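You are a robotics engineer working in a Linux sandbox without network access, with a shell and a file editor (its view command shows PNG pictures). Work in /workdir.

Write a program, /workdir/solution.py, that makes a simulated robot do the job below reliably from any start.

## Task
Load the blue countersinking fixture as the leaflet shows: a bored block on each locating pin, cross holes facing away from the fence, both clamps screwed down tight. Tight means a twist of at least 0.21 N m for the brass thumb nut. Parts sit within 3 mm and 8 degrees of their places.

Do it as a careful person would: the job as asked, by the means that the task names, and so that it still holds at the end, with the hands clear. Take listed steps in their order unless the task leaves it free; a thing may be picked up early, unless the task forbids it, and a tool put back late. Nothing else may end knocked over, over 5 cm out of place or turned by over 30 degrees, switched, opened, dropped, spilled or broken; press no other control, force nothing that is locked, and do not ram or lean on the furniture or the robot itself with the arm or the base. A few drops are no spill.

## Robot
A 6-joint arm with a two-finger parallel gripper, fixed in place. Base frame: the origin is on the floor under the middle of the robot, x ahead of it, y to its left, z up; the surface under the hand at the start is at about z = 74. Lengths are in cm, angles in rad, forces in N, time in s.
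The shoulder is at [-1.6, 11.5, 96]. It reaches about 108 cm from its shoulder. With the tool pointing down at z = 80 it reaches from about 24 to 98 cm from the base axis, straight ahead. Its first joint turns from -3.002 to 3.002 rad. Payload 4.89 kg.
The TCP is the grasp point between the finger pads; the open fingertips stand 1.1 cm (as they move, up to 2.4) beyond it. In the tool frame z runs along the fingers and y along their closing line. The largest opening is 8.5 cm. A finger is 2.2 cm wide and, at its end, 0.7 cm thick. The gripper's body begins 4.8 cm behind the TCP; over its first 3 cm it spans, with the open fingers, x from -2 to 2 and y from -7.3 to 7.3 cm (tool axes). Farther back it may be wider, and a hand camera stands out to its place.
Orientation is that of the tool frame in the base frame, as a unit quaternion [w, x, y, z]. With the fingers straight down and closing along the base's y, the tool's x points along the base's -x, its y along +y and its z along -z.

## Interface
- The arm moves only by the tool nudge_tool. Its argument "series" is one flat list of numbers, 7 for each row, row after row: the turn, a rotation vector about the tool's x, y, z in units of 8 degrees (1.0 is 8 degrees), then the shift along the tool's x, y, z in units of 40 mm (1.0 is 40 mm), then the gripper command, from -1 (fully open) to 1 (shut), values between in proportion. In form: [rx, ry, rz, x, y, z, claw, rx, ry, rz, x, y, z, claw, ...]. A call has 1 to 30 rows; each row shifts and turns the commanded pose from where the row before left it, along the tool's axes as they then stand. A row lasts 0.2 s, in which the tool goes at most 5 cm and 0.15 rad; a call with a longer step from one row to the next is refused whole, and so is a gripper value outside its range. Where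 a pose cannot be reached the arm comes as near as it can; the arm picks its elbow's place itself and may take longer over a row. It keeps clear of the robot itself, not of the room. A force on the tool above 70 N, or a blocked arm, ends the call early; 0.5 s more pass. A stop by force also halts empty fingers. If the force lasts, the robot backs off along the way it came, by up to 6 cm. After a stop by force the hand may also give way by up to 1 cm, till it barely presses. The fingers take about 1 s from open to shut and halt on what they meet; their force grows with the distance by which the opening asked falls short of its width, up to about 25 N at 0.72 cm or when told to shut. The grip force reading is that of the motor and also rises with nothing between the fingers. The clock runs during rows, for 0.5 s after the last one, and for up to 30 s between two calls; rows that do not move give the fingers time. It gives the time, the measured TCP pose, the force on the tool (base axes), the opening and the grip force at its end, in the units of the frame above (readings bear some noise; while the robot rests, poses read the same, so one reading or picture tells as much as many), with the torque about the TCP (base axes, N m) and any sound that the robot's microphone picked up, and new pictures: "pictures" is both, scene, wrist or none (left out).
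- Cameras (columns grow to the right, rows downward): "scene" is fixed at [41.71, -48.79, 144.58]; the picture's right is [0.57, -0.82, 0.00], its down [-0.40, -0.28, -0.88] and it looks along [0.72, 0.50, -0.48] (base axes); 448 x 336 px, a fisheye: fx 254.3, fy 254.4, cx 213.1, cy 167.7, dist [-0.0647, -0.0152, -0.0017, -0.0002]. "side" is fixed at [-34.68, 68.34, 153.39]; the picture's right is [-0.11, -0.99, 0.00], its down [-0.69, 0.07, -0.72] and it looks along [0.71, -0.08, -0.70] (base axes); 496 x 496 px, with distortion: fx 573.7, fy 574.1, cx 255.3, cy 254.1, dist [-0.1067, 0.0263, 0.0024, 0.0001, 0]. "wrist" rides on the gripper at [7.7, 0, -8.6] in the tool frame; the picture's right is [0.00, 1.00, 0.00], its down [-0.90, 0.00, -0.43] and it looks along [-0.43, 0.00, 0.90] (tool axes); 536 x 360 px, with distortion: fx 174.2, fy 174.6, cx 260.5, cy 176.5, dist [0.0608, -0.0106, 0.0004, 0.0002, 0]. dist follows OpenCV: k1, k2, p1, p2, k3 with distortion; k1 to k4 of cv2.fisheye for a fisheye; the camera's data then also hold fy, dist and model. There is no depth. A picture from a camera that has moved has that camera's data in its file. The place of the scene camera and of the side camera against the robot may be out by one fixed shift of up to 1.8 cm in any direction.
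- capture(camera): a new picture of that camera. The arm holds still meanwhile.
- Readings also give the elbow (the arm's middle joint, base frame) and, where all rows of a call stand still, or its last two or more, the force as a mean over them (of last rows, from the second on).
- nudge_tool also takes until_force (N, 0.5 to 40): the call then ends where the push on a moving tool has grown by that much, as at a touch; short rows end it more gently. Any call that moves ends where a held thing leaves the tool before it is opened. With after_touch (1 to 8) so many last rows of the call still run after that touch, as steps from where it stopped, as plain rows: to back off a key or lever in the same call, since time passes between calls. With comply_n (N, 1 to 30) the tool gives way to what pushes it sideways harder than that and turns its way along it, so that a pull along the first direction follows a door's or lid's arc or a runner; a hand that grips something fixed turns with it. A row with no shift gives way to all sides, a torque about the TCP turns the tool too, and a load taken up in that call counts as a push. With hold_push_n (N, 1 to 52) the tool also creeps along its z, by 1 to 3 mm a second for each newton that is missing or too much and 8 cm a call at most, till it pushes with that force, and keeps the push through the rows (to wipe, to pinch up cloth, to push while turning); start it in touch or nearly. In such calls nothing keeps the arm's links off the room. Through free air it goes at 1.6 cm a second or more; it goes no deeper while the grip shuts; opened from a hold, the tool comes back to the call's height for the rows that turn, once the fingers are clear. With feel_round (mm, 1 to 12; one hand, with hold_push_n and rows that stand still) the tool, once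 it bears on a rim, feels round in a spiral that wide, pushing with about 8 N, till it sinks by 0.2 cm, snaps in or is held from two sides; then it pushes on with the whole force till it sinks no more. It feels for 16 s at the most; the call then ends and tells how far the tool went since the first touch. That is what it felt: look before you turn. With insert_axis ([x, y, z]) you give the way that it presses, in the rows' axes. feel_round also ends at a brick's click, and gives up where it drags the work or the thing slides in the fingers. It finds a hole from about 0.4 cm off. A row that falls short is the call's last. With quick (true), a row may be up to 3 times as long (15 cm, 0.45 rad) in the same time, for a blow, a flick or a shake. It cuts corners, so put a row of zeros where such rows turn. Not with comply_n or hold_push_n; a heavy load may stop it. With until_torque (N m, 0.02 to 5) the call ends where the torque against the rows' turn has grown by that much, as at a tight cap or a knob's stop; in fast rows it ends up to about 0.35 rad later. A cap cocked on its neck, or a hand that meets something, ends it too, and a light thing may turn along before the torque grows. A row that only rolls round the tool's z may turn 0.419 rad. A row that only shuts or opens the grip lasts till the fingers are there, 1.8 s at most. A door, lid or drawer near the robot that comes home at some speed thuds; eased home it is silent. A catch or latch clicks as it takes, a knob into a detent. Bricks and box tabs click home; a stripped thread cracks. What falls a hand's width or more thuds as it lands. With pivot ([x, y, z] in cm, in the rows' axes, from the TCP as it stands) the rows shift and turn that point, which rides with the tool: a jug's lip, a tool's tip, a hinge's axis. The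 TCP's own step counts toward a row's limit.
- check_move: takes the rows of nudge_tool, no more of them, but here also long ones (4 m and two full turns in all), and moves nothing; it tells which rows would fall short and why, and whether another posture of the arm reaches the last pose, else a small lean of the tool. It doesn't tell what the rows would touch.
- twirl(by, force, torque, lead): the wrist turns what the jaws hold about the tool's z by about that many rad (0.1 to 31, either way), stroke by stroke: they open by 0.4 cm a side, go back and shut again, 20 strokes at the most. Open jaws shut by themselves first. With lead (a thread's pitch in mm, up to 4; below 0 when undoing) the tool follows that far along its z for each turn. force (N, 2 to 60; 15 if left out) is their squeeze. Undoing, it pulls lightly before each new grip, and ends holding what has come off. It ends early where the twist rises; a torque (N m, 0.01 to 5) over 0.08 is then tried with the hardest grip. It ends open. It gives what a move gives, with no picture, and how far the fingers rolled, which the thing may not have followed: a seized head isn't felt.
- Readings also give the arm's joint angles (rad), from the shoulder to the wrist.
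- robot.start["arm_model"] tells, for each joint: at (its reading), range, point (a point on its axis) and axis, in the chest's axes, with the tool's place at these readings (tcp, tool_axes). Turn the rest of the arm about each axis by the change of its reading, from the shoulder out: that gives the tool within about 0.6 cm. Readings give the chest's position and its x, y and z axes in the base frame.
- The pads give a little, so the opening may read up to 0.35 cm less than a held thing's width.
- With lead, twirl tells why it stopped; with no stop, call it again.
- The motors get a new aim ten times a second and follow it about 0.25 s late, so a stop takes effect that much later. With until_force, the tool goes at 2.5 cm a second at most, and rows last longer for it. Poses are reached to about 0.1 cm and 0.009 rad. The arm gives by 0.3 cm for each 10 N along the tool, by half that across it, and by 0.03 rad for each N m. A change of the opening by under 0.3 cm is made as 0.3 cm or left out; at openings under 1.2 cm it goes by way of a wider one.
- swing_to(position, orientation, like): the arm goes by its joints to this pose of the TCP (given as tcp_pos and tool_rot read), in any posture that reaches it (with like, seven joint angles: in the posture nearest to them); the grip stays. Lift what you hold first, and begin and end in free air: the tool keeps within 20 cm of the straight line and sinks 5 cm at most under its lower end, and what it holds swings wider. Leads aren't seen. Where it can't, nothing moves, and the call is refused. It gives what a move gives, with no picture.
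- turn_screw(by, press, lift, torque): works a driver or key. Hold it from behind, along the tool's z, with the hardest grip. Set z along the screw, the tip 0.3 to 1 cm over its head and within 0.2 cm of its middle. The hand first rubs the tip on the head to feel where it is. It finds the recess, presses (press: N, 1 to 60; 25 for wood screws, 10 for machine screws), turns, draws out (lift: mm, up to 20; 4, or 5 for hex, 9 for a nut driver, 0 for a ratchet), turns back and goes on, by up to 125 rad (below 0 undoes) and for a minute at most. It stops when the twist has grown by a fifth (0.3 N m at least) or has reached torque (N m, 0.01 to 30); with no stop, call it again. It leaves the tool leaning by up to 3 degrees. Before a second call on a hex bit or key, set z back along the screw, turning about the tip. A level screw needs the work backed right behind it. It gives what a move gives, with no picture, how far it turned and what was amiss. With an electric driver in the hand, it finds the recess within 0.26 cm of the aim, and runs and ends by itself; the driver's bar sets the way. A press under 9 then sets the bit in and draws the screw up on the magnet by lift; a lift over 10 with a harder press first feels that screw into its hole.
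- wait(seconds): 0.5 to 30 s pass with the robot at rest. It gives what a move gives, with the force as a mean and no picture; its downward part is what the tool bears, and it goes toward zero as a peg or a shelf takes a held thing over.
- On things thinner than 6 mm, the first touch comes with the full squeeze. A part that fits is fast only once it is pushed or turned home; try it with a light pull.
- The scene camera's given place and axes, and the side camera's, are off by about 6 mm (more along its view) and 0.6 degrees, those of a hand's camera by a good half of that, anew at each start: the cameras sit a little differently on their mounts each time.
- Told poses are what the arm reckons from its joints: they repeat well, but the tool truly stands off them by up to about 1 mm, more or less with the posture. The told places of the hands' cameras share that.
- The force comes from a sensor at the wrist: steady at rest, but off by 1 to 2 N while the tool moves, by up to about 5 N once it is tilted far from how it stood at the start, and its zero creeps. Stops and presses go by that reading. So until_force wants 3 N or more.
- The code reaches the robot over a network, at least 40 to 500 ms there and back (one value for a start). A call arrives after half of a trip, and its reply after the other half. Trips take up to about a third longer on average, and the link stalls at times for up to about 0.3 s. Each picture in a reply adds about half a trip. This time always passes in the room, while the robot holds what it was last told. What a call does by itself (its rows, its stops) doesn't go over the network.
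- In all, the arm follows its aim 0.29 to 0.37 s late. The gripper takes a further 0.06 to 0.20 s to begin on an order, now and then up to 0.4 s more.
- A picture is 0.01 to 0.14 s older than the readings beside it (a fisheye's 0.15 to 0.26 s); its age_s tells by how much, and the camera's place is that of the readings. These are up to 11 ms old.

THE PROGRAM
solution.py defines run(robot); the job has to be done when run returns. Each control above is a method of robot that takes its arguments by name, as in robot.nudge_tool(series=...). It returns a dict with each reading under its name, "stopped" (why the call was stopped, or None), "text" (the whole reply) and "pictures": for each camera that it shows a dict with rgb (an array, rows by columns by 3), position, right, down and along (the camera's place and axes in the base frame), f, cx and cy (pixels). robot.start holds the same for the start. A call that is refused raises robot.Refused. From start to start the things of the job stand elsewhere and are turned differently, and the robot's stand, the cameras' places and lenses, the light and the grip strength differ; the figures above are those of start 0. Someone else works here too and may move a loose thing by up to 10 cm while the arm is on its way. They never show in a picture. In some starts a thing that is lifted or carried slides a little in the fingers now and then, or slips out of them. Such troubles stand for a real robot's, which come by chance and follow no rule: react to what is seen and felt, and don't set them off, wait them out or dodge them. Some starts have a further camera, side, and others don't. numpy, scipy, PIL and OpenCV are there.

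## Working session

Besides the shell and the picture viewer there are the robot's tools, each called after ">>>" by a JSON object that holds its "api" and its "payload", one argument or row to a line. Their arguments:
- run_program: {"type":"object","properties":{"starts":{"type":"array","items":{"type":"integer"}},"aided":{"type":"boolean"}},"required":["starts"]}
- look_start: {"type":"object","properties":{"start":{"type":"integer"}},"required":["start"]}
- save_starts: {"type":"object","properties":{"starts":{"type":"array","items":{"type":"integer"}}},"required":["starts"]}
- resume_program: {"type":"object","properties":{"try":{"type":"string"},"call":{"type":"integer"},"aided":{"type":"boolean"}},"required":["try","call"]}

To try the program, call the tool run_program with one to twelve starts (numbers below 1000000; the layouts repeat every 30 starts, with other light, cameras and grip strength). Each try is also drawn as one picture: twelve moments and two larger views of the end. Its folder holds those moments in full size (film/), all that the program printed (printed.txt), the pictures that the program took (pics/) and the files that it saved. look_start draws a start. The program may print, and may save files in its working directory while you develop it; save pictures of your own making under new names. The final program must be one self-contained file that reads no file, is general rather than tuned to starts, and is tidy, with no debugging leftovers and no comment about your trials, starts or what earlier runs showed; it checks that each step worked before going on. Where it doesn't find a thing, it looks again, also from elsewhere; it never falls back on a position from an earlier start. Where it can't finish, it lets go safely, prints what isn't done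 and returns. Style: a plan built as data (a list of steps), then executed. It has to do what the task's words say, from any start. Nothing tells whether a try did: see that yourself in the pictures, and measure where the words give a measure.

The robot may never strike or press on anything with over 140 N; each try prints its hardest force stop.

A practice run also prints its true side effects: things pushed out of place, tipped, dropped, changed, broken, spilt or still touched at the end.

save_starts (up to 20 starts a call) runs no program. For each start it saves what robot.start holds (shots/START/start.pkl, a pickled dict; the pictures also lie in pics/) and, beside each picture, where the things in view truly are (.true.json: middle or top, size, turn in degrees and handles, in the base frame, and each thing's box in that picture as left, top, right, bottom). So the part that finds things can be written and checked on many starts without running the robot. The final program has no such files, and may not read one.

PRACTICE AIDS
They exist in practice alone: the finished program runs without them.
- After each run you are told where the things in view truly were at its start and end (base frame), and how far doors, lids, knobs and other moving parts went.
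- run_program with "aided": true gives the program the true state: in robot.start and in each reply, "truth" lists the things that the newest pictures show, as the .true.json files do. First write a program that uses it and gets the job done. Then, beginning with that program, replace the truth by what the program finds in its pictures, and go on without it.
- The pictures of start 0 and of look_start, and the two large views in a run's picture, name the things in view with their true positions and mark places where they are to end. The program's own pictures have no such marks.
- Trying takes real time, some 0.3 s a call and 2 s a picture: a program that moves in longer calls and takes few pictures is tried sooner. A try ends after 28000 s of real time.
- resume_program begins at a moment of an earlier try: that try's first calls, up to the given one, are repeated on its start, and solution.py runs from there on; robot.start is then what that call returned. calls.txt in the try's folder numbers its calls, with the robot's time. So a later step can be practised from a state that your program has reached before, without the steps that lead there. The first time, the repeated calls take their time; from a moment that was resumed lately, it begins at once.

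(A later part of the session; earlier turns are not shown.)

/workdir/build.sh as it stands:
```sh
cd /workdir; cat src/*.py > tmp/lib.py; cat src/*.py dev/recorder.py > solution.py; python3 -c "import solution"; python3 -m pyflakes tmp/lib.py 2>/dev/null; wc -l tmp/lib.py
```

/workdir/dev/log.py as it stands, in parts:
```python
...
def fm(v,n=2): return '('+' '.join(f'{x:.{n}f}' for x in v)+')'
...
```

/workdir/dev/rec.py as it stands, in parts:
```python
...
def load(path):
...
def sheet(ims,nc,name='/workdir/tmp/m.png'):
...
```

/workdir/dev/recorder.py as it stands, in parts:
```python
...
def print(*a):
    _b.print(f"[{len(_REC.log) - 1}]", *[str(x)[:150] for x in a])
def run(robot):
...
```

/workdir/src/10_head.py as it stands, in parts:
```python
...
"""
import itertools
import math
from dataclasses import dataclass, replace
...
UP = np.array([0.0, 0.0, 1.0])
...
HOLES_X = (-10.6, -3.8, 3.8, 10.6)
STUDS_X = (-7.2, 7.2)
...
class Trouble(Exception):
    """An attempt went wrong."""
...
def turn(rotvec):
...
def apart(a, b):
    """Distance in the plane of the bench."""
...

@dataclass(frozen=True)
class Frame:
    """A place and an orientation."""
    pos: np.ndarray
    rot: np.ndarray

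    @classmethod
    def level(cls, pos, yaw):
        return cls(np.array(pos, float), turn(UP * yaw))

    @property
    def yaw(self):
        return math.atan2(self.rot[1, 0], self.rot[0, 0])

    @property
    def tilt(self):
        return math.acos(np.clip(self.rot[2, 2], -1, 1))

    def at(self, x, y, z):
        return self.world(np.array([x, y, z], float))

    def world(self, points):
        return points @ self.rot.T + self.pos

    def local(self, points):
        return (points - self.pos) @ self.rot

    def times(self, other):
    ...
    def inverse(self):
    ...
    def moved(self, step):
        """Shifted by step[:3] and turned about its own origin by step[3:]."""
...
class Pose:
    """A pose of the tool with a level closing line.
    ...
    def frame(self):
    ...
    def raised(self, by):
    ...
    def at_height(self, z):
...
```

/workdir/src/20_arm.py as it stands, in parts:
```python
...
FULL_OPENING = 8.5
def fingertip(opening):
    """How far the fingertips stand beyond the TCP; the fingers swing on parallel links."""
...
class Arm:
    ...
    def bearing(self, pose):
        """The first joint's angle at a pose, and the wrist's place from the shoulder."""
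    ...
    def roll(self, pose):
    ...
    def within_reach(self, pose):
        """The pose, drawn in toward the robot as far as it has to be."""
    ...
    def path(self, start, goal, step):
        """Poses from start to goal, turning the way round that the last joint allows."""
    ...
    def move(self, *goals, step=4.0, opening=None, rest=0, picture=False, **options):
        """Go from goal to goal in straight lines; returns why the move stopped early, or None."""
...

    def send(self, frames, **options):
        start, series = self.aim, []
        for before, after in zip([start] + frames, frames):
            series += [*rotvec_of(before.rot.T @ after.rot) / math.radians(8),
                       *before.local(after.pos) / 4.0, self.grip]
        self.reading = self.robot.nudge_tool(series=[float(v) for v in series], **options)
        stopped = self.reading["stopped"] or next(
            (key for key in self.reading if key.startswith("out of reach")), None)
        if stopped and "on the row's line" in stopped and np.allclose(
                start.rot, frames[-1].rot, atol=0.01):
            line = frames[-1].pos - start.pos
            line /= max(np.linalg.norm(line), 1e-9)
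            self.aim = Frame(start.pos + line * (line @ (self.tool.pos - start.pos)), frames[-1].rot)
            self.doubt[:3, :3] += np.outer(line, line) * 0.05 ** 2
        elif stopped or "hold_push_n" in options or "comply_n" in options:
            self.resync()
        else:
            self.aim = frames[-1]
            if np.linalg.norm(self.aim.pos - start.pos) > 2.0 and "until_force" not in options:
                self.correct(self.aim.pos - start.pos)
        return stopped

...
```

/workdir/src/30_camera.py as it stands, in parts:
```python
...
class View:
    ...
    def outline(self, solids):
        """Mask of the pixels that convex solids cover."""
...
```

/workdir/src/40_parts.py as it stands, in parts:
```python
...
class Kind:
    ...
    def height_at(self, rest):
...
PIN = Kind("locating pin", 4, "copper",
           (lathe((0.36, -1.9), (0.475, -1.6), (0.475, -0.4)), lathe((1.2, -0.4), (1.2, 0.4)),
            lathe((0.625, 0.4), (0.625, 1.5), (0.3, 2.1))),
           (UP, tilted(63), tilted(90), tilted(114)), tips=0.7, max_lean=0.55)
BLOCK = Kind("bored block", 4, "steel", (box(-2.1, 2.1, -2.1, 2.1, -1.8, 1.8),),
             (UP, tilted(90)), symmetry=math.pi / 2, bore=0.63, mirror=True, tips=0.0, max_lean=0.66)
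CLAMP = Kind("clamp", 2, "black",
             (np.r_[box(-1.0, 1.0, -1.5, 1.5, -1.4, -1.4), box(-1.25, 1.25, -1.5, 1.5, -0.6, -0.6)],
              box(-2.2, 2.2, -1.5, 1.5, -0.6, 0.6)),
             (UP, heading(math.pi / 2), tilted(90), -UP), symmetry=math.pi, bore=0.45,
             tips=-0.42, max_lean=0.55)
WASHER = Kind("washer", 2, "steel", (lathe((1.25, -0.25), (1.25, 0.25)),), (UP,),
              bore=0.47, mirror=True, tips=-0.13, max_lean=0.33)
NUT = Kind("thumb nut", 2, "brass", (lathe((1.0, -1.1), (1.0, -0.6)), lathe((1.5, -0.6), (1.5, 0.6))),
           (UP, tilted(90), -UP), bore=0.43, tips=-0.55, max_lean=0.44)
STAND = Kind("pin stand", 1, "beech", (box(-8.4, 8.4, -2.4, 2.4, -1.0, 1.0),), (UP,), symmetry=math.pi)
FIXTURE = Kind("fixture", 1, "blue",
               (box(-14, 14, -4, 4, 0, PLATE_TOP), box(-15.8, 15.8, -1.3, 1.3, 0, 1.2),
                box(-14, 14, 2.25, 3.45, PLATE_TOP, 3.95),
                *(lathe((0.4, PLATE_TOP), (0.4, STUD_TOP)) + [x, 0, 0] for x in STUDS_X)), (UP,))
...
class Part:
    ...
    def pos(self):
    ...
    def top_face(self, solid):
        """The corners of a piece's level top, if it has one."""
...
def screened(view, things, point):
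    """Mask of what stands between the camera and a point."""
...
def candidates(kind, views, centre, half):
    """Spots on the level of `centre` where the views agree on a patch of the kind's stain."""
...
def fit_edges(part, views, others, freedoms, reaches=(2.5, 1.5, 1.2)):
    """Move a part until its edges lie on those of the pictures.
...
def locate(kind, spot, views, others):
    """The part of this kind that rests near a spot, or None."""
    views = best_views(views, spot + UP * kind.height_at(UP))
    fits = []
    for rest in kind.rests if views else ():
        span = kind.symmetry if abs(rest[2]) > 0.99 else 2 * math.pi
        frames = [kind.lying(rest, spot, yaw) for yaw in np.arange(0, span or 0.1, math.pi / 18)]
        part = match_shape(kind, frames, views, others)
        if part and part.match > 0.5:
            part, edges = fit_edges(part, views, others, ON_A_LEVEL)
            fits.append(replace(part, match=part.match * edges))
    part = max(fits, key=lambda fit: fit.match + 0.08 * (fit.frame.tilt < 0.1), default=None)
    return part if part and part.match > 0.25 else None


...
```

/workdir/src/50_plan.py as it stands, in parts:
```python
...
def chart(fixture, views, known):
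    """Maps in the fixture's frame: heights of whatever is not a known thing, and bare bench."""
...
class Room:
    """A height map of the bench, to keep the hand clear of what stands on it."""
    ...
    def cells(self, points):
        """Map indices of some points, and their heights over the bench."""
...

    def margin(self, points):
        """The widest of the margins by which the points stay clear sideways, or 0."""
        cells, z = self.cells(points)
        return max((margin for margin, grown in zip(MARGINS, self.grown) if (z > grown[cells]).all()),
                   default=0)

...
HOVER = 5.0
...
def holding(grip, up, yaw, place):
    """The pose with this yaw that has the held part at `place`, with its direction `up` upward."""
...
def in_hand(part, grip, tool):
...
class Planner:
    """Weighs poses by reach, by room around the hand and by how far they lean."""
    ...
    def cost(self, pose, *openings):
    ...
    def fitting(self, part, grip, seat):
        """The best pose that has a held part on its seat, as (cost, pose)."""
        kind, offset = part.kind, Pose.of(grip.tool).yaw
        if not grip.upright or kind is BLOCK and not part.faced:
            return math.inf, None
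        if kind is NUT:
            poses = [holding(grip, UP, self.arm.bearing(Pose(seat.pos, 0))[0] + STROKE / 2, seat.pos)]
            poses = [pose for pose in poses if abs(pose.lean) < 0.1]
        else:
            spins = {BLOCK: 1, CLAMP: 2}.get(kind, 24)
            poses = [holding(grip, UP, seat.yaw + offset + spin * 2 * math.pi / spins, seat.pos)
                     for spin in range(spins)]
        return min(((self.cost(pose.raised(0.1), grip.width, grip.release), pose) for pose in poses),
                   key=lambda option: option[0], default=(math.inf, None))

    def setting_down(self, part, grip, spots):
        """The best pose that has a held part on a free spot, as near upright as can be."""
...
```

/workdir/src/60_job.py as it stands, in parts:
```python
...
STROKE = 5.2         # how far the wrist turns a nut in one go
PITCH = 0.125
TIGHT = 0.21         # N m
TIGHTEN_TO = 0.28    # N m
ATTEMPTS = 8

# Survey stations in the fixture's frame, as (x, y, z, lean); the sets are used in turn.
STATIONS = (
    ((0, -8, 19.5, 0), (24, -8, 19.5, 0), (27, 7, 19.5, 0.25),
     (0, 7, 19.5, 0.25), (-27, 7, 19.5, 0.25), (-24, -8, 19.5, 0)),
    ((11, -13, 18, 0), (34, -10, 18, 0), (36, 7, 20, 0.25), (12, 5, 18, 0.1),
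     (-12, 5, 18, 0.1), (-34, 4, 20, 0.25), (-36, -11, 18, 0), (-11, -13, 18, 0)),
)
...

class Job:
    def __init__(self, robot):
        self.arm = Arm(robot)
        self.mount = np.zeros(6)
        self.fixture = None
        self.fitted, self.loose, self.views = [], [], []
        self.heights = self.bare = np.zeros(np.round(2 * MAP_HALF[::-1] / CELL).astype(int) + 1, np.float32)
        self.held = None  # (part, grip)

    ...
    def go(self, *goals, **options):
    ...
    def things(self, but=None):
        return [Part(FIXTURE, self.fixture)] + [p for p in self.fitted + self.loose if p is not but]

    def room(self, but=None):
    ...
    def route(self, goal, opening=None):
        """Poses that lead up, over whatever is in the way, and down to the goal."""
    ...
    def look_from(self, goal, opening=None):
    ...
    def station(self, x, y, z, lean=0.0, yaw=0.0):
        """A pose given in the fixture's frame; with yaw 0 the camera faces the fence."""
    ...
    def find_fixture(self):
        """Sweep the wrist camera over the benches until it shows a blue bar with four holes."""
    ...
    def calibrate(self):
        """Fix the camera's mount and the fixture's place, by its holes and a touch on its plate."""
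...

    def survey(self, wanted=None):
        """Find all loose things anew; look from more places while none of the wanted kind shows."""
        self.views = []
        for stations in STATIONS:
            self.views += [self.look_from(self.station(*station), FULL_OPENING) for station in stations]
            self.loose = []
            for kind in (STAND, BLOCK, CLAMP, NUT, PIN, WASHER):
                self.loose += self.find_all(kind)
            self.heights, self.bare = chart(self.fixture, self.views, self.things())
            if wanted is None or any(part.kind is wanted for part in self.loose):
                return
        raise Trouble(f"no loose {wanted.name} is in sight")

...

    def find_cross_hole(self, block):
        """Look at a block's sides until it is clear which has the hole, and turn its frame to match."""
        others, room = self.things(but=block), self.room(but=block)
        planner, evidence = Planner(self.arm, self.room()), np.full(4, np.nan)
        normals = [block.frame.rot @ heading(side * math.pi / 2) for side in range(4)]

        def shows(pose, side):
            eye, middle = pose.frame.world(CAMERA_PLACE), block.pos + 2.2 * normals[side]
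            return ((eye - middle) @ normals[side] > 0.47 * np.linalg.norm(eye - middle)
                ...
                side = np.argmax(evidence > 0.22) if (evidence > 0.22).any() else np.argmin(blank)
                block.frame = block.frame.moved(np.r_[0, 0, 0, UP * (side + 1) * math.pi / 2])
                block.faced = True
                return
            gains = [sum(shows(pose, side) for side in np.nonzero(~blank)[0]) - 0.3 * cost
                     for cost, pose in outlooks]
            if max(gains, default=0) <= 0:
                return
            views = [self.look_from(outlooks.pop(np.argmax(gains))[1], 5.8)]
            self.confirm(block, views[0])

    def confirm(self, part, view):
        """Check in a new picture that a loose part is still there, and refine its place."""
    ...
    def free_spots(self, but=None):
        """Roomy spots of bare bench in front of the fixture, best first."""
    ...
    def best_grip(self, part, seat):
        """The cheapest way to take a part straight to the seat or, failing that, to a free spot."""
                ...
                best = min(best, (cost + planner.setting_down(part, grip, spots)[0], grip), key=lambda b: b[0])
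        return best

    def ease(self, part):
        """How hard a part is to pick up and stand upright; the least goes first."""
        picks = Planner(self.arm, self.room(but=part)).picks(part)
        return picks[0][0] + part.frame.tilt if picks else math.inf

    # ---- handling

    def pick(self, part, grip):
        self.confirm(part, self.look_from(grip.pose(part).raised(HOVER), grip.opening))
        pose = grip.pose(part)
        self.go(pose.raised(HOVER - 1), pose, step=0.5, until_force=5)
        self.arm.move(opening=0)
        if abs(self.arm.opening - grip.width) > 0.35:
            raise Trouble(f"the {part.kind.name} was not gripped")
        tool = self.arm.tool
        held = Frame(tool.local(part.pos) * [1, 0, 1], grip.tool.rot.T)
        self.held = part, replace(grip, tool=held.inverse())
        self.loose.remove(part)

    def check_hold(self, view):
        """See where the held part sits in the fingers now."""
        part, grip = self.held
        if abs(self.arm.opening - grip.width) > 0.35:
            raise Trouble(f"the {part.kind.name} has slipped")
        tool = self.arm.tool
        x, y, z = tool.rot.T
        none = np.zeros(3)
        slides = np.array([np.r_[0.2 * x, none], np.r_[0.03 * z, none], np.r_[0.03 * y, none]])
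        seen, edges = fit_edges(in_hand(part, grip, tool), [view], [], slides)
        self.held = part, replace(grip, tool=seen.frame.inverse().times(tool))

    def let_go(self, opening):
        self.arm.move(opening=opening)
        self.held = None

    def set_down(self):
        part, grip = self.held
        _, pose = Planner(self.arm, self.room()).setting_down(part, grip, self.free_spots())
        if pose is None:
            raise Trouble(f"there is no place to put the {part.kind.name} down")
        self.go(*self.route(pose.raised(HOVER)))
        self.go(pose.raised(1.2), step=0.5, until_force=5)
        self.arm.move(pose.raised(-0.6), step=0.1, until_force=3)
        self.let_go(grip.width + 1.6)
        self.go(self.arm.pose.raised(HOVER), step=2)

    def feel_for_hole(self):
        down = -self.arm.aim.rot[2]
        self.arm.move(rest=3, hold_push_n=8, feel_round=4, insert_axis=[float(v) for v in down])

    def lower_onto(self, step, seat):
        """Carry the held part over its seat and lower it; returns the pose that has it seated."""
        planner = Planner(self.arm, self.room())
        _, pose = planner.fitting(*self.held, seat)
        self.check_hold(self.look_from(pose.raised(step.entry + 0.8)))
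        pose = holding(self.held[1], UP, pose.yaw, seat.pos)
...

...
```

```bash
cd /workdir && python3 dev/log.py 012_start1 70 81 | cut -c1-150; python3 dev/log.py 012_start6 20 20; python3 - <<'EOF'
import sys; sys.path[:0]=['/workdir/dev']
from log import *
from rec import *
ims=[]
for s,idx in (('1',(88,89)),('6',(20,))):
    L=load('/workdir/runs/012_start'+s)
    for i in idx:
        r=L[i][2]; f=Frame.level(*r['_fix'])
        print(i,[(t['name'][-5:],fm(f.local(np.array(t['centre'])),1)) for t in r['truth'] if t['name'][-3:] in(('ock',) if s=='1' else ('pin',))])
        ims.append(r['pictures']['wrist']['rgb'][:,:,::-1].copy())
L=load('/workdir/runs/012_start6')
print({fm(f.local(np.array(t['centre'])),1) for i in range(14,20) for t in L[i][2]['truth'] if t['name'][-3:]=='pin'})
sheet(ims,3)
EOF
```

```text
-- bored block at -3.8 cm
70 231s  (-3.85 0.09 13.69) y0 l0 w4.91 F(0 -0 -1) Tz-0.01 P   block(-3.8 0.1 4.8) y-0 t0
-- bored block at +3.8 cm
71 239s find_cross_hole (-2.64 -9.34 13.70) y-157 l0 w5.80 F(1 0 -1) Tz0.00  
72 240s find_cross_hole (-2.68 -9.34 10.09) y-157 l-0 w5.80 F(1 1 0) Tz0.00 P  
73 245s find_cross_hole (-24.86 1.93 6.09) y113 l0 w5.80 F(-0 0 -1) Tz0.01 P  
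74 248s pick (-11.79 7.23 9.01) y94 l-0 w5.80 F(-0 -1 -1) Tz-0.01 P   block(-11.6 7.2 1.8) y-176 t0
75 252s pick (-11.58 7.26 4.05) y94 l-0 w5.80 F(1 -0 -0) Tz0.01   block(-11.6 7.2 1.8) y-176 t0
76 254s pick (-11.58 7.26 4.07) y94 l-0 w4.19 F(1 0 -0) Tz0.00   block(-11.6 7.2 1.8) y-176 t0
77 257s set_down (-15.54 -10.70 9.12) y135 l0 w4.19 F(0 -0 -5) Tz0.01   block(-15.5 -10.7 6.8) y-135 t0
78 259s set_down (-15.54 -10.67 5.23) y135 l0 w4.19 F(0 1 -5) Tz0.01   block(-15.5 -10.7 2.9) y-135 t0
79 263s set_down (-15.49 -10.67 4.07) y135 l-0 w4.19 F(1 0 -3) Tz0.01 row 15: FORCE  block(-15.5 -10.7 1.8) y-135 t0
80 264s set_down.let_go (-15.49 -10.67 4.08) y135 l0 w5.89 F(0 0 -1) Tz0.00   block(-15.5 -10.7 1.8) y-135 t0
81 266s set_down (-15.49 -10.69 9.12) y135 l0 w5.89 F(1 -0 -2) Tz-0.01   block(-15.5 -10.7 1.8) y-135 t0
-- locating pin at -10.6 cm
20 90s pick (-20.50 12.13 10.22) y76 l25 w2.83 F(1 0 1) Tz0.04 P  
88 [('block', '(-10.6 0.1 4.8)'), ('block', '(-15.5 -10.7 1.8)'), ('block', '(-3.8 0.1 4.8)'), ('block', '(-4.1 7.8 1.8)')]
89 [('block', '(-10.6 0.1 4.8)'), ('block', '(-15.5 -10.7 1.8)'), ('block', '(-3.8 0.1 4.8)'), ('block', '(-4.1 7.8 1.8)')]
20 [('g pin', '(-16.4 11.6 1.2)'), ('g pin', '(15.3 -21.0 2.0)'), ('g pin', '(4.0 9.0 2.0)'), ('g pin', '(6.1 -19.4 2.0)')]
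{'(6.1 -19.4 2.0)', '(15.3 -21.0 2.0)', '(4.0 9.0 2.0)', '(-20.5 12.6 2.0)'}
```

View /workdir/tmp/m.png

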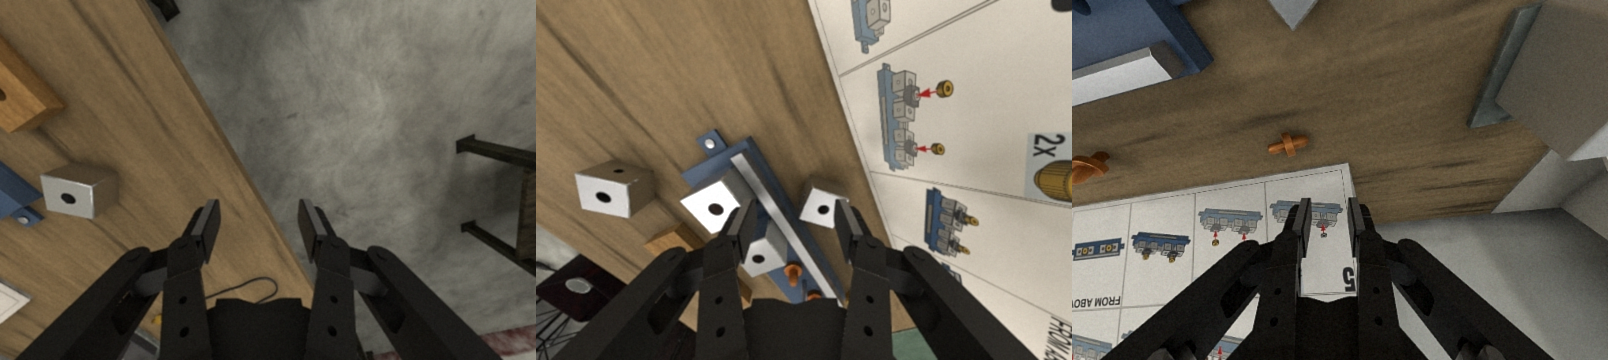

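```bash
cd /workdir && cp -r src src_v1 && python3 - <<'EOF'
import re
def sub(path, old, new):
    s=open(path).read(); assert s.count(old)==1,(path,old[:60],s.count(old)); open(path,'w').write(s.replace(old,new))
A='src/20_arm.py'
sub(A,'''        self.reading = self.robot.nudge_tool(series=[float(v) for v in series], **options)
''','''        try:
            self.reading = self.robot.nudge_tool(series=[float(v) for v in series], **options)
        except self.robot.Refused as refusal:
            raise Trouble(f"a move was refused: {refusal}") from refusal
''')
sub(A,'''    def send(self, frames, **options):
''','''    def twist(self, centre, angle, rows, **options):
        """Turn the hand clockwise about the upright through a point."""
        turns = [turn(-UP * angle * share) for share in np.arange(1, rows + 1) / rows]
        return self.send([Frame(centre + by @ (self.aim.pos - centre), by @ self.aim.rot)
                          for by in turns], **options)

    def send(self, frames, **options):
''')
J='src/60_job.py'
s=open(J).read()
a=s.index('@dataclass(frozen=True)\nclass Step'); b=s.index('class Job:')
s=s[:a]+'''@dataclass(frozen=True)
class Step:
    """An action of the job, on the part of a kind that belongs at x along the fixture.

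    The part's middle ends at height z, `entry` below where it first meets its hole, pin or stud.
    """
    action: str
    kind: Kind
    x: float = 0.0
    z: float = 0.0
    entry: float = 0.0

    def __str__(self):
        return f"{self.action} the {self.kind.name}" + (f" at {self.x:+.1f} cm" if self.x else "")


PLAN = [Step("locate", FIXTURE),
        *(Step("fit", PIN, x, 2.6, 1.5) for x in HOLES_X),
        *(Step("fit", BLOCK, x, 4.8, 1.7) for x in HOLES_X),
        *(Step("fit", CLAMP, x, 7.2, 3.4) for x in STUDS_X),
        *(Step("fit", WASHER, x, 8.05, 1.4) for x in STUDS_X),
        *(Step("start", NUT, x, 10.1, 0.2) for x in STUDS_X),
        *(Step("tighten", NUT, x, 9.4) for x in STUDS_X)]


'''+s[b:]
a=s.index('    # ---- handling')
s=s[:a]+'''    # ---- handling

    def pick(self, part, grip):
        self.confirm(part, self.look_from(grip.pose(part).raised(HOVER), grip.opening))
        pose = grip.pose(part)
        self.go(pose.raised(HOVER - 1), pose, step=0.5, until_force=5)
        self.arm.move(opening=0, picture=True)
        if abs(self.arm.opening - grip.width) > 0.35:
            raise Trouble(f"the {part.kind.name} was not gripped")
        held = Frame(self.arm.tool.local(part.pos) * [1, 0, 1], grip.tool.rot.T)
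        self.held = part, replace(grip, tool=held.inverse())
        self.loose.remove(part)

    def check_hold(self, view):
        """See how far the held part has slid down in the fingers."""
        part, grip = self.held
        if abs(self.arm.opening - grip.width) > 0.35:
            raise Trouble(f"the {part.kind.name} has slipped")
        tool = self.arm.tool
        part, down = in_hand(part, grip, tool), np.r_[-UP, 0, 0, 0]
        fits = [(*fit_edges(replace(part, frame=part.frame.moved(slide * down)), [view], [],
                            np.array([0.3 * down])), slide) for slide in (0, 0.35, 0.7, 1.05)]
        seen = max(fits, key=lambda fit: fit[1] - 0.15 * fit[2])[0]
        self.held = self.held[0], replace(grip, tool=seen.frame.inverse().times(tool))

    def let_go(self, opening):
        self.arm.move(opening=opening)
        self.held = None

    def rise(self, by=HOVER):
        self.go(self.arm.within_reach(self.arm.pose.raised(by)), step=2)

    def set_down(self):
        part, grip = self.held
        _, pose = Planner(self.arm, self.room()).setting_down(part, grip, self.free_spots())
        if pose is None:
            raise Trouble(f"there is no place to put the {part.kind.name} down")
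        self.go(*self.route(pose.raised(HOVER)))
        self.arm.move(pose.raised(1.5), step=0.5, until_force=5)
        self.arm.move(pose.raised(-0.6), step=0.1, until_force=3)
        self.let_go(grip.width + 1.6)
        self.rise()

    def fetch(self, step):
        """Get a part into the hand the way it has to be held; some need putting down in between."""
        seat = self.seat(step)
        for _ in range(6):
            if not any(part.kind is step.kind for part in self.loose):
                self.survey(step.kind)
            part = min((part for part in self.loose if part.kind is step.kind), key=self.ease)
            if part.kind is BLOCK and part.stands and not part.faced:
                self.find_cross_hole(part)
            _, grip = self.best_grip(part, seat)
            if grip is None:
                raise Trouble(f"the hand cannot get at the {part.kind.name}")
            self.pick(part, grip)
            if Planner(self.arm, self.room()).fitting(*self.held, seat)[1]:
                return
            self.set_down()
            self.survey()
        raise Trouble(f"the {step.kind.name} cannot be turned the right way")

    def lower_onto(self, step):
        """Carry the held part over its seat and lower it; returns the pose that has it seated."""
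        seat = self.seat(step)
        _, pose = Planner(self.arm, self.room()).fitting(*self.held, seat)
        self.check_hold(self.look_from(pose.raised(step.entry + 2.0)))
        pose = holding(self.held[1], UP, pose.yaw, seat.pos)
        if not self.arm.move(pose.raised(step.entry + 0.4), step=0.4, until_force=5):
            self.press_to(pose)
        return pose

    def press_to(self, pose, force=6):
        self.arm.move(self.arm.pose.at_height(pose.pos[2] - 0.8), step=0.15, until_force=force)

    def feel_for_hole(self):
        down = -self.arm.aim.rot[2]
        self.arm.move(rest=3, hold_push_n=8, feel_round=4, insert_axis=[float(v) for v in down])

    def regrip(self, pose):
        """Open the fingers, turn back round a nut, and grip it again."""
        arm = self.arm
        arm.move(opening=NUT_OPENING)
        self.go(replace(pose, yaw=arm.pose.yaw))
        arm.twist(pose.pos, arm.roll(arm.pose) - arm.roll(pose), 14)
        arm.move(pose, opening=0)
        if abs(arm.opening - 2 * NUT.radius) > 0.35:
            raise Trouble("the thumb nut was not gripped")

    # ---- the actions of the plan

    def locate(self, _):
        self.find_fixture()
        self.calibrate()
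        self.survey()

    def fit(self, step):
        self.fetch(step)
        pose = self.lower_onto(step)

        def stuck():
            return self.arm.opening > 0.5 and self.arm.tool.pos[2] > pose.pos[2] + 0.6

        for _ in range(2):
            if stuck():
                self.feel_for_hole()
                self.press_to(pose, 8)
        if stuck():
            raise Trouble(f"the {step.kind.name} does not go on")
        self.let_go(self.held[1].release)
        self.rise(HOVER + step.entry)

    def start(self, step):
        """Turn a nut on its stud until a light pull shows that the thread holds it."""
        arm = self.arm
        self.fetch(step)
        pose = self.lower_onto(step)
        for _ in range(3):
            arm.twist(self.seat(step).pos, STROKE, 26, hold_push_n=5, until_torque=0.15)
            touching = arm.pose
            if arm.move(touching.raised(0.5), step=0.1, until_force=4) and arm.opening > 2:
                arm.move(touching, step=0.1)
                self.let_go(NUT_OPENING)
                self.rise()
                return
            if arm.opening < 2:
                break
            self.go(replace(touching.raised(0.5), yaw=pose.yaw))
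            self.press_to(pose, 5)
            self.feel_for_hole()
        raise Trouble("the thumb nut does not take the thread")

    def tighten(self, step):
        """Run a nut down stroke by stroke, then turn it slowly until the twist is high enough."""
        arm, centre = self.arm, self.seat(step).pos
        pose = Pose(centre + UP * (NUT.tips + 0.1 + fingertip(2 * NUT.radius)), 0)
        pose = replace(pose, yaw=arm.bearing(pose)[0] + STROKE / 2)
        self.go(*self.route(pose.raised(HOVER), NUT_OPENING), opening=NUT_OPENING)
        self.go(pose, step=0.5, until_force=5)
        for _ in range(12):
            self.regrip(pose)
            if arm.twist(centre, STROKE, 15, until_torque=0.12):
                break
        for _ in range(3):
            self.regrip(pose)
            slack = arm.reading["torque"][2]
            stopped = arm.twist(centre, 0.9, 30, until_torque=TIGHTEN_TO)
            twist = TIGHTEN_TO if stopped and "torque" in stopped else arm.reading["torque"][2] - slack
            if twist > TIGHT + 0.03:
                break
        self.let_go(NUT_OPENING)
        self.rise()
        if twist < TIGHT:
            raise Trouble("the thumb nut does not get tight")

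    # ---- checking and recovering

    def seat(self, step):
        return Frame(self.fixture.at(step.x, 0, step.z), self.fixture.rot)

    def inspect(self, step):
        """Look at the step's seat from in front, and note the part as fitted if it is there."""
        part = Part(step.kind, self.seat(step))
        view = self.look_from(self.station(step.x, -3, 13, 0.3))
        others = [thing for thing in self.things()
                  if thing.kind is not step.kind or apart(thing.pos, part.pos) > 1]
        if not sits(part, view, others):
            return False
        self.fitted[step.kind, step.x] = part
        return True

    def withdraw(self):
        """Get the hand clear of everything, and put down what it still holds."""
        if self.arm.opening < 0.5:
            self.held = None
        if not self.held:
            self.arm.move(opening=min(self.arm.opening + 0.8, FULL_OPENING))
        self.arm.move(self.arm.pose.raised(HOVER), step=2)
        if self.held:
            self.set_down()

    def complete(self, step):
        """Carry out a step and check it; after any trouble, look round and try again."""
        for attempt in range(ATTEMPTS):
            try:
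                if attempt:
                    self.withdraw()
                if attempt and step.entry:
                    if self.inspect(step):
                        return
                    self.survey(step.kind, thorough=attempt > 2)
                getattr(self, step.action)(step)
                if step.kind is FIXTURE or self.inspect(step):
                    return
                raise Trouble(f"the {step.kind.name} is not seen on its seat")
            except Trouble as trouble:
                print(f"Trying to {step}: {trouble}")
        raise Trouble(f"could not {step}")


def run(robot):
    job, steps = Job(robot), list(PLAN)
    try:
        while steps:
            job.complete(steps[0])
            steps.pop(0)
    except Trouble as trouble:
        print(f"Stopped: {trouble}. Not done: {'; '.join(map(str, steps))}.")
    with contextlib.suppress(Trouble):
        job.withdraw()
'''
open(J,'w').write(s)
sub('src/10_head.py','import itertools\n','import contextlib\nimport itertools\n')
sub(J,'PITCH = 0.125\n','NUT_OPENING = 4.4\n')
sub(J,'self.fitted, self.loose, self.views = [], [], []','self.fitted, self.loose, self.views = {}, [], []')
sub(J,'[p for p in self.fitted + self.loose if p is not but]','[\n            part for part in (*self.fitted.values(), *self.loose) if part is not but]')
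sub(J,'''            views = [self.look_from(outlooks.pop(np.argmax(gains))[1], 5.8)]
            self.confirm(block, views[0])
''','''            views = [self.look_from(outlooks.pop(np.argmax(gains))[1], 5.8)]
''')
s=open(J).read()
a=s.index('    def survey('); b=s.index('    def find_cross_hole')
s=s[:a]+'''    def survey(self, wanted=None, thorough=False):
        """Find all loose things anew; look from more places while none of the wanted kind shows."""
        self.views = []
        for stations in STATIONS:
            self.views += [self.look_from(self.station(*station), FULL_OPENING) for station in stations]
            if thorough and stations is not STATIONS[-1]:
                continue
            self.loose = []
            for floor, kind in itertools.product(FLOORS, (STAND, BLOCK, CLAMP, NUT, PIN, WASHER)):
                self.loose += self.find_all(kind, floor)
            self.heights, self.bare = chart(self.fixture, self.views, self.things())
            if wanted is None or any(part.kind is wanted for part in self.loose):
                return
        raise Trouble(f"no loose {wanted.name} is in sight")

    def find_all(self, kind, floor):
        """The parts of a kind, not yet accounted for, that lie on a face about that high."""
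        others, found = self.things(), []
        missing = kind.count - sum(thing.kind is kind for thing in others)
        if not missing or floor and kind is STAND:
            return []
        ground = Room(self.fixture, 0 * self.heights, [
            thing for thing in others if thing.kind in (FIXTURE, STAND) or thing not in self.loose])
        for spot in candidates(kind, self.views, self.fixture.pos + UP * floor, 52):
            x, y, _ = self.fixture.local(spot)
            height = ground.height_at(spot)
            if abs(x) < 46 and abs(y) < 30 and abs(height - floor) < 0.3:
                part = locate(kind, spot + UP * (height - floor), self.views, others)
                if part and part.match > (0.4 if floor else 0.25) and all(
                        np.linalg.norm(part.pos - other.pos) > 2 for other in found + others[1:]):
                    found.append(part)
        return sorted(found, key=lambda part: -part.match)[:missing]

'''+s[b:]
open(J,'w').write(s)
sub(J,'ATTEMPTS = 8\n','ATTEMPTS = 8\nFLOORS = (0.0, 2.1, 6.6)  # where a part can come to lie: bench, plate or stand, fitted blocks\n')
P='src/40_parts.py'
sub(P,'''    part = max(fits, key=lambda fit: fit.match + 0.08 * (fit.frame.tilt < 0.1), default=None)
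    return part if part and part.match > 0.25 else None
''','''    return max(fits, key=lambda fit: fit.match + 0.08 * (fit.frame.tilt < 0.1), default=None)


def seat_signs(part, view, others):
    freedoms = np.diag([0.05, 0.05, 0.3, 0, 0, 0.05])[[0, 1, 2, 5]]
    seen, edges = fit_edges(part, [view], others, freedoms)
    tops = [part.top_face(solid) if part.kind.mirror else solid for solid in part.kind.solids]
    mask = view.outline([seen.frame.world(top) for top in tops]) > (view.hand | screened(view, others, part.pos))
    stain = view.stains[part.kind.stain][mask].mean() / 255 if mask.any() else 0
    return edges, stain, seen.pos[2] - part.pos[2]


def sits(part, view, others):
    """Whether a picture shows a part in this very place."""
    edges, stain, rise = seat_signs(part, view, others)
    return edges > 0.45 and stain > 0.35 and abs(rise) < 0.45
''')
R='src/50_plan.py'
sub(R,'''    def margin(self, points):''','''    def height_at(self, point):
        return self.heights[self.cells(point[None])[0]][0]

    def margin(self, points):''')
sub(R,'''        return min(((self.cost(pose.raised(0.1), grip.width, grip.release), pose) for pose in poses),
                   key=lambda option: option[0], default=(math.inf, None))
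''','''        options = [(self.cost(pose.raised(0.1), grip.width, grip.release), pose) for pose in poses]
        return min([(math.inf, None)] + options, key=lambda option: option[0])
''')
s=open('dev/recorder.py').read()
s+='''_complete = Job.complete
def _with_before(self, step):
    if step.entry:
        self.look_before(step)
    _complete(self, step)
def look_before(self, step):
    self.look_from(self.station(step.x, -3, 13, 0.3))
Job.look_before = look_before
Job.complete = _with_before
'''
open('dev/recorder.py','w').write(s)
EOF
sed -i 's/    _b.print(f"\[{len(_REC.log) - 1}\]", \*\[str(x)\[:150\] for x in a\])/    _b.print(f"[{len(_REC.log) - 1}]", *[str(x).replace("Trying to ", "").replace("the ", "")[:95] for x in a])/' dev/recorder.py; sh build.sh
```

```text
1496 tmp/lib.py
```

```bash
cd /workdir && python3 - <<'EOF'
def sub(path, old, new):
    s=open(path).read(); assert s.count(old)==1,(path,old[:60],s.count(old)); open(path,'w').write(s.replace(old,new))
sub('src/60_job.py','''                if part and part.match > (0.4 if floor else 0.25) and all(
                        np.linalg.norm(part.pos - other.pos) > 2 for other in found + others[1:]):
''','''                if part and part.match > (0.4 if floor else 0.25) and all(
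                        np.linalg.norm(part.pos - other.pos) > 2
                        for other in found + others if other.kind not in (FIXTURE, STAND)):
''')
EOF
sh build.sh
```

```text
1497 tmp/lib.py
```

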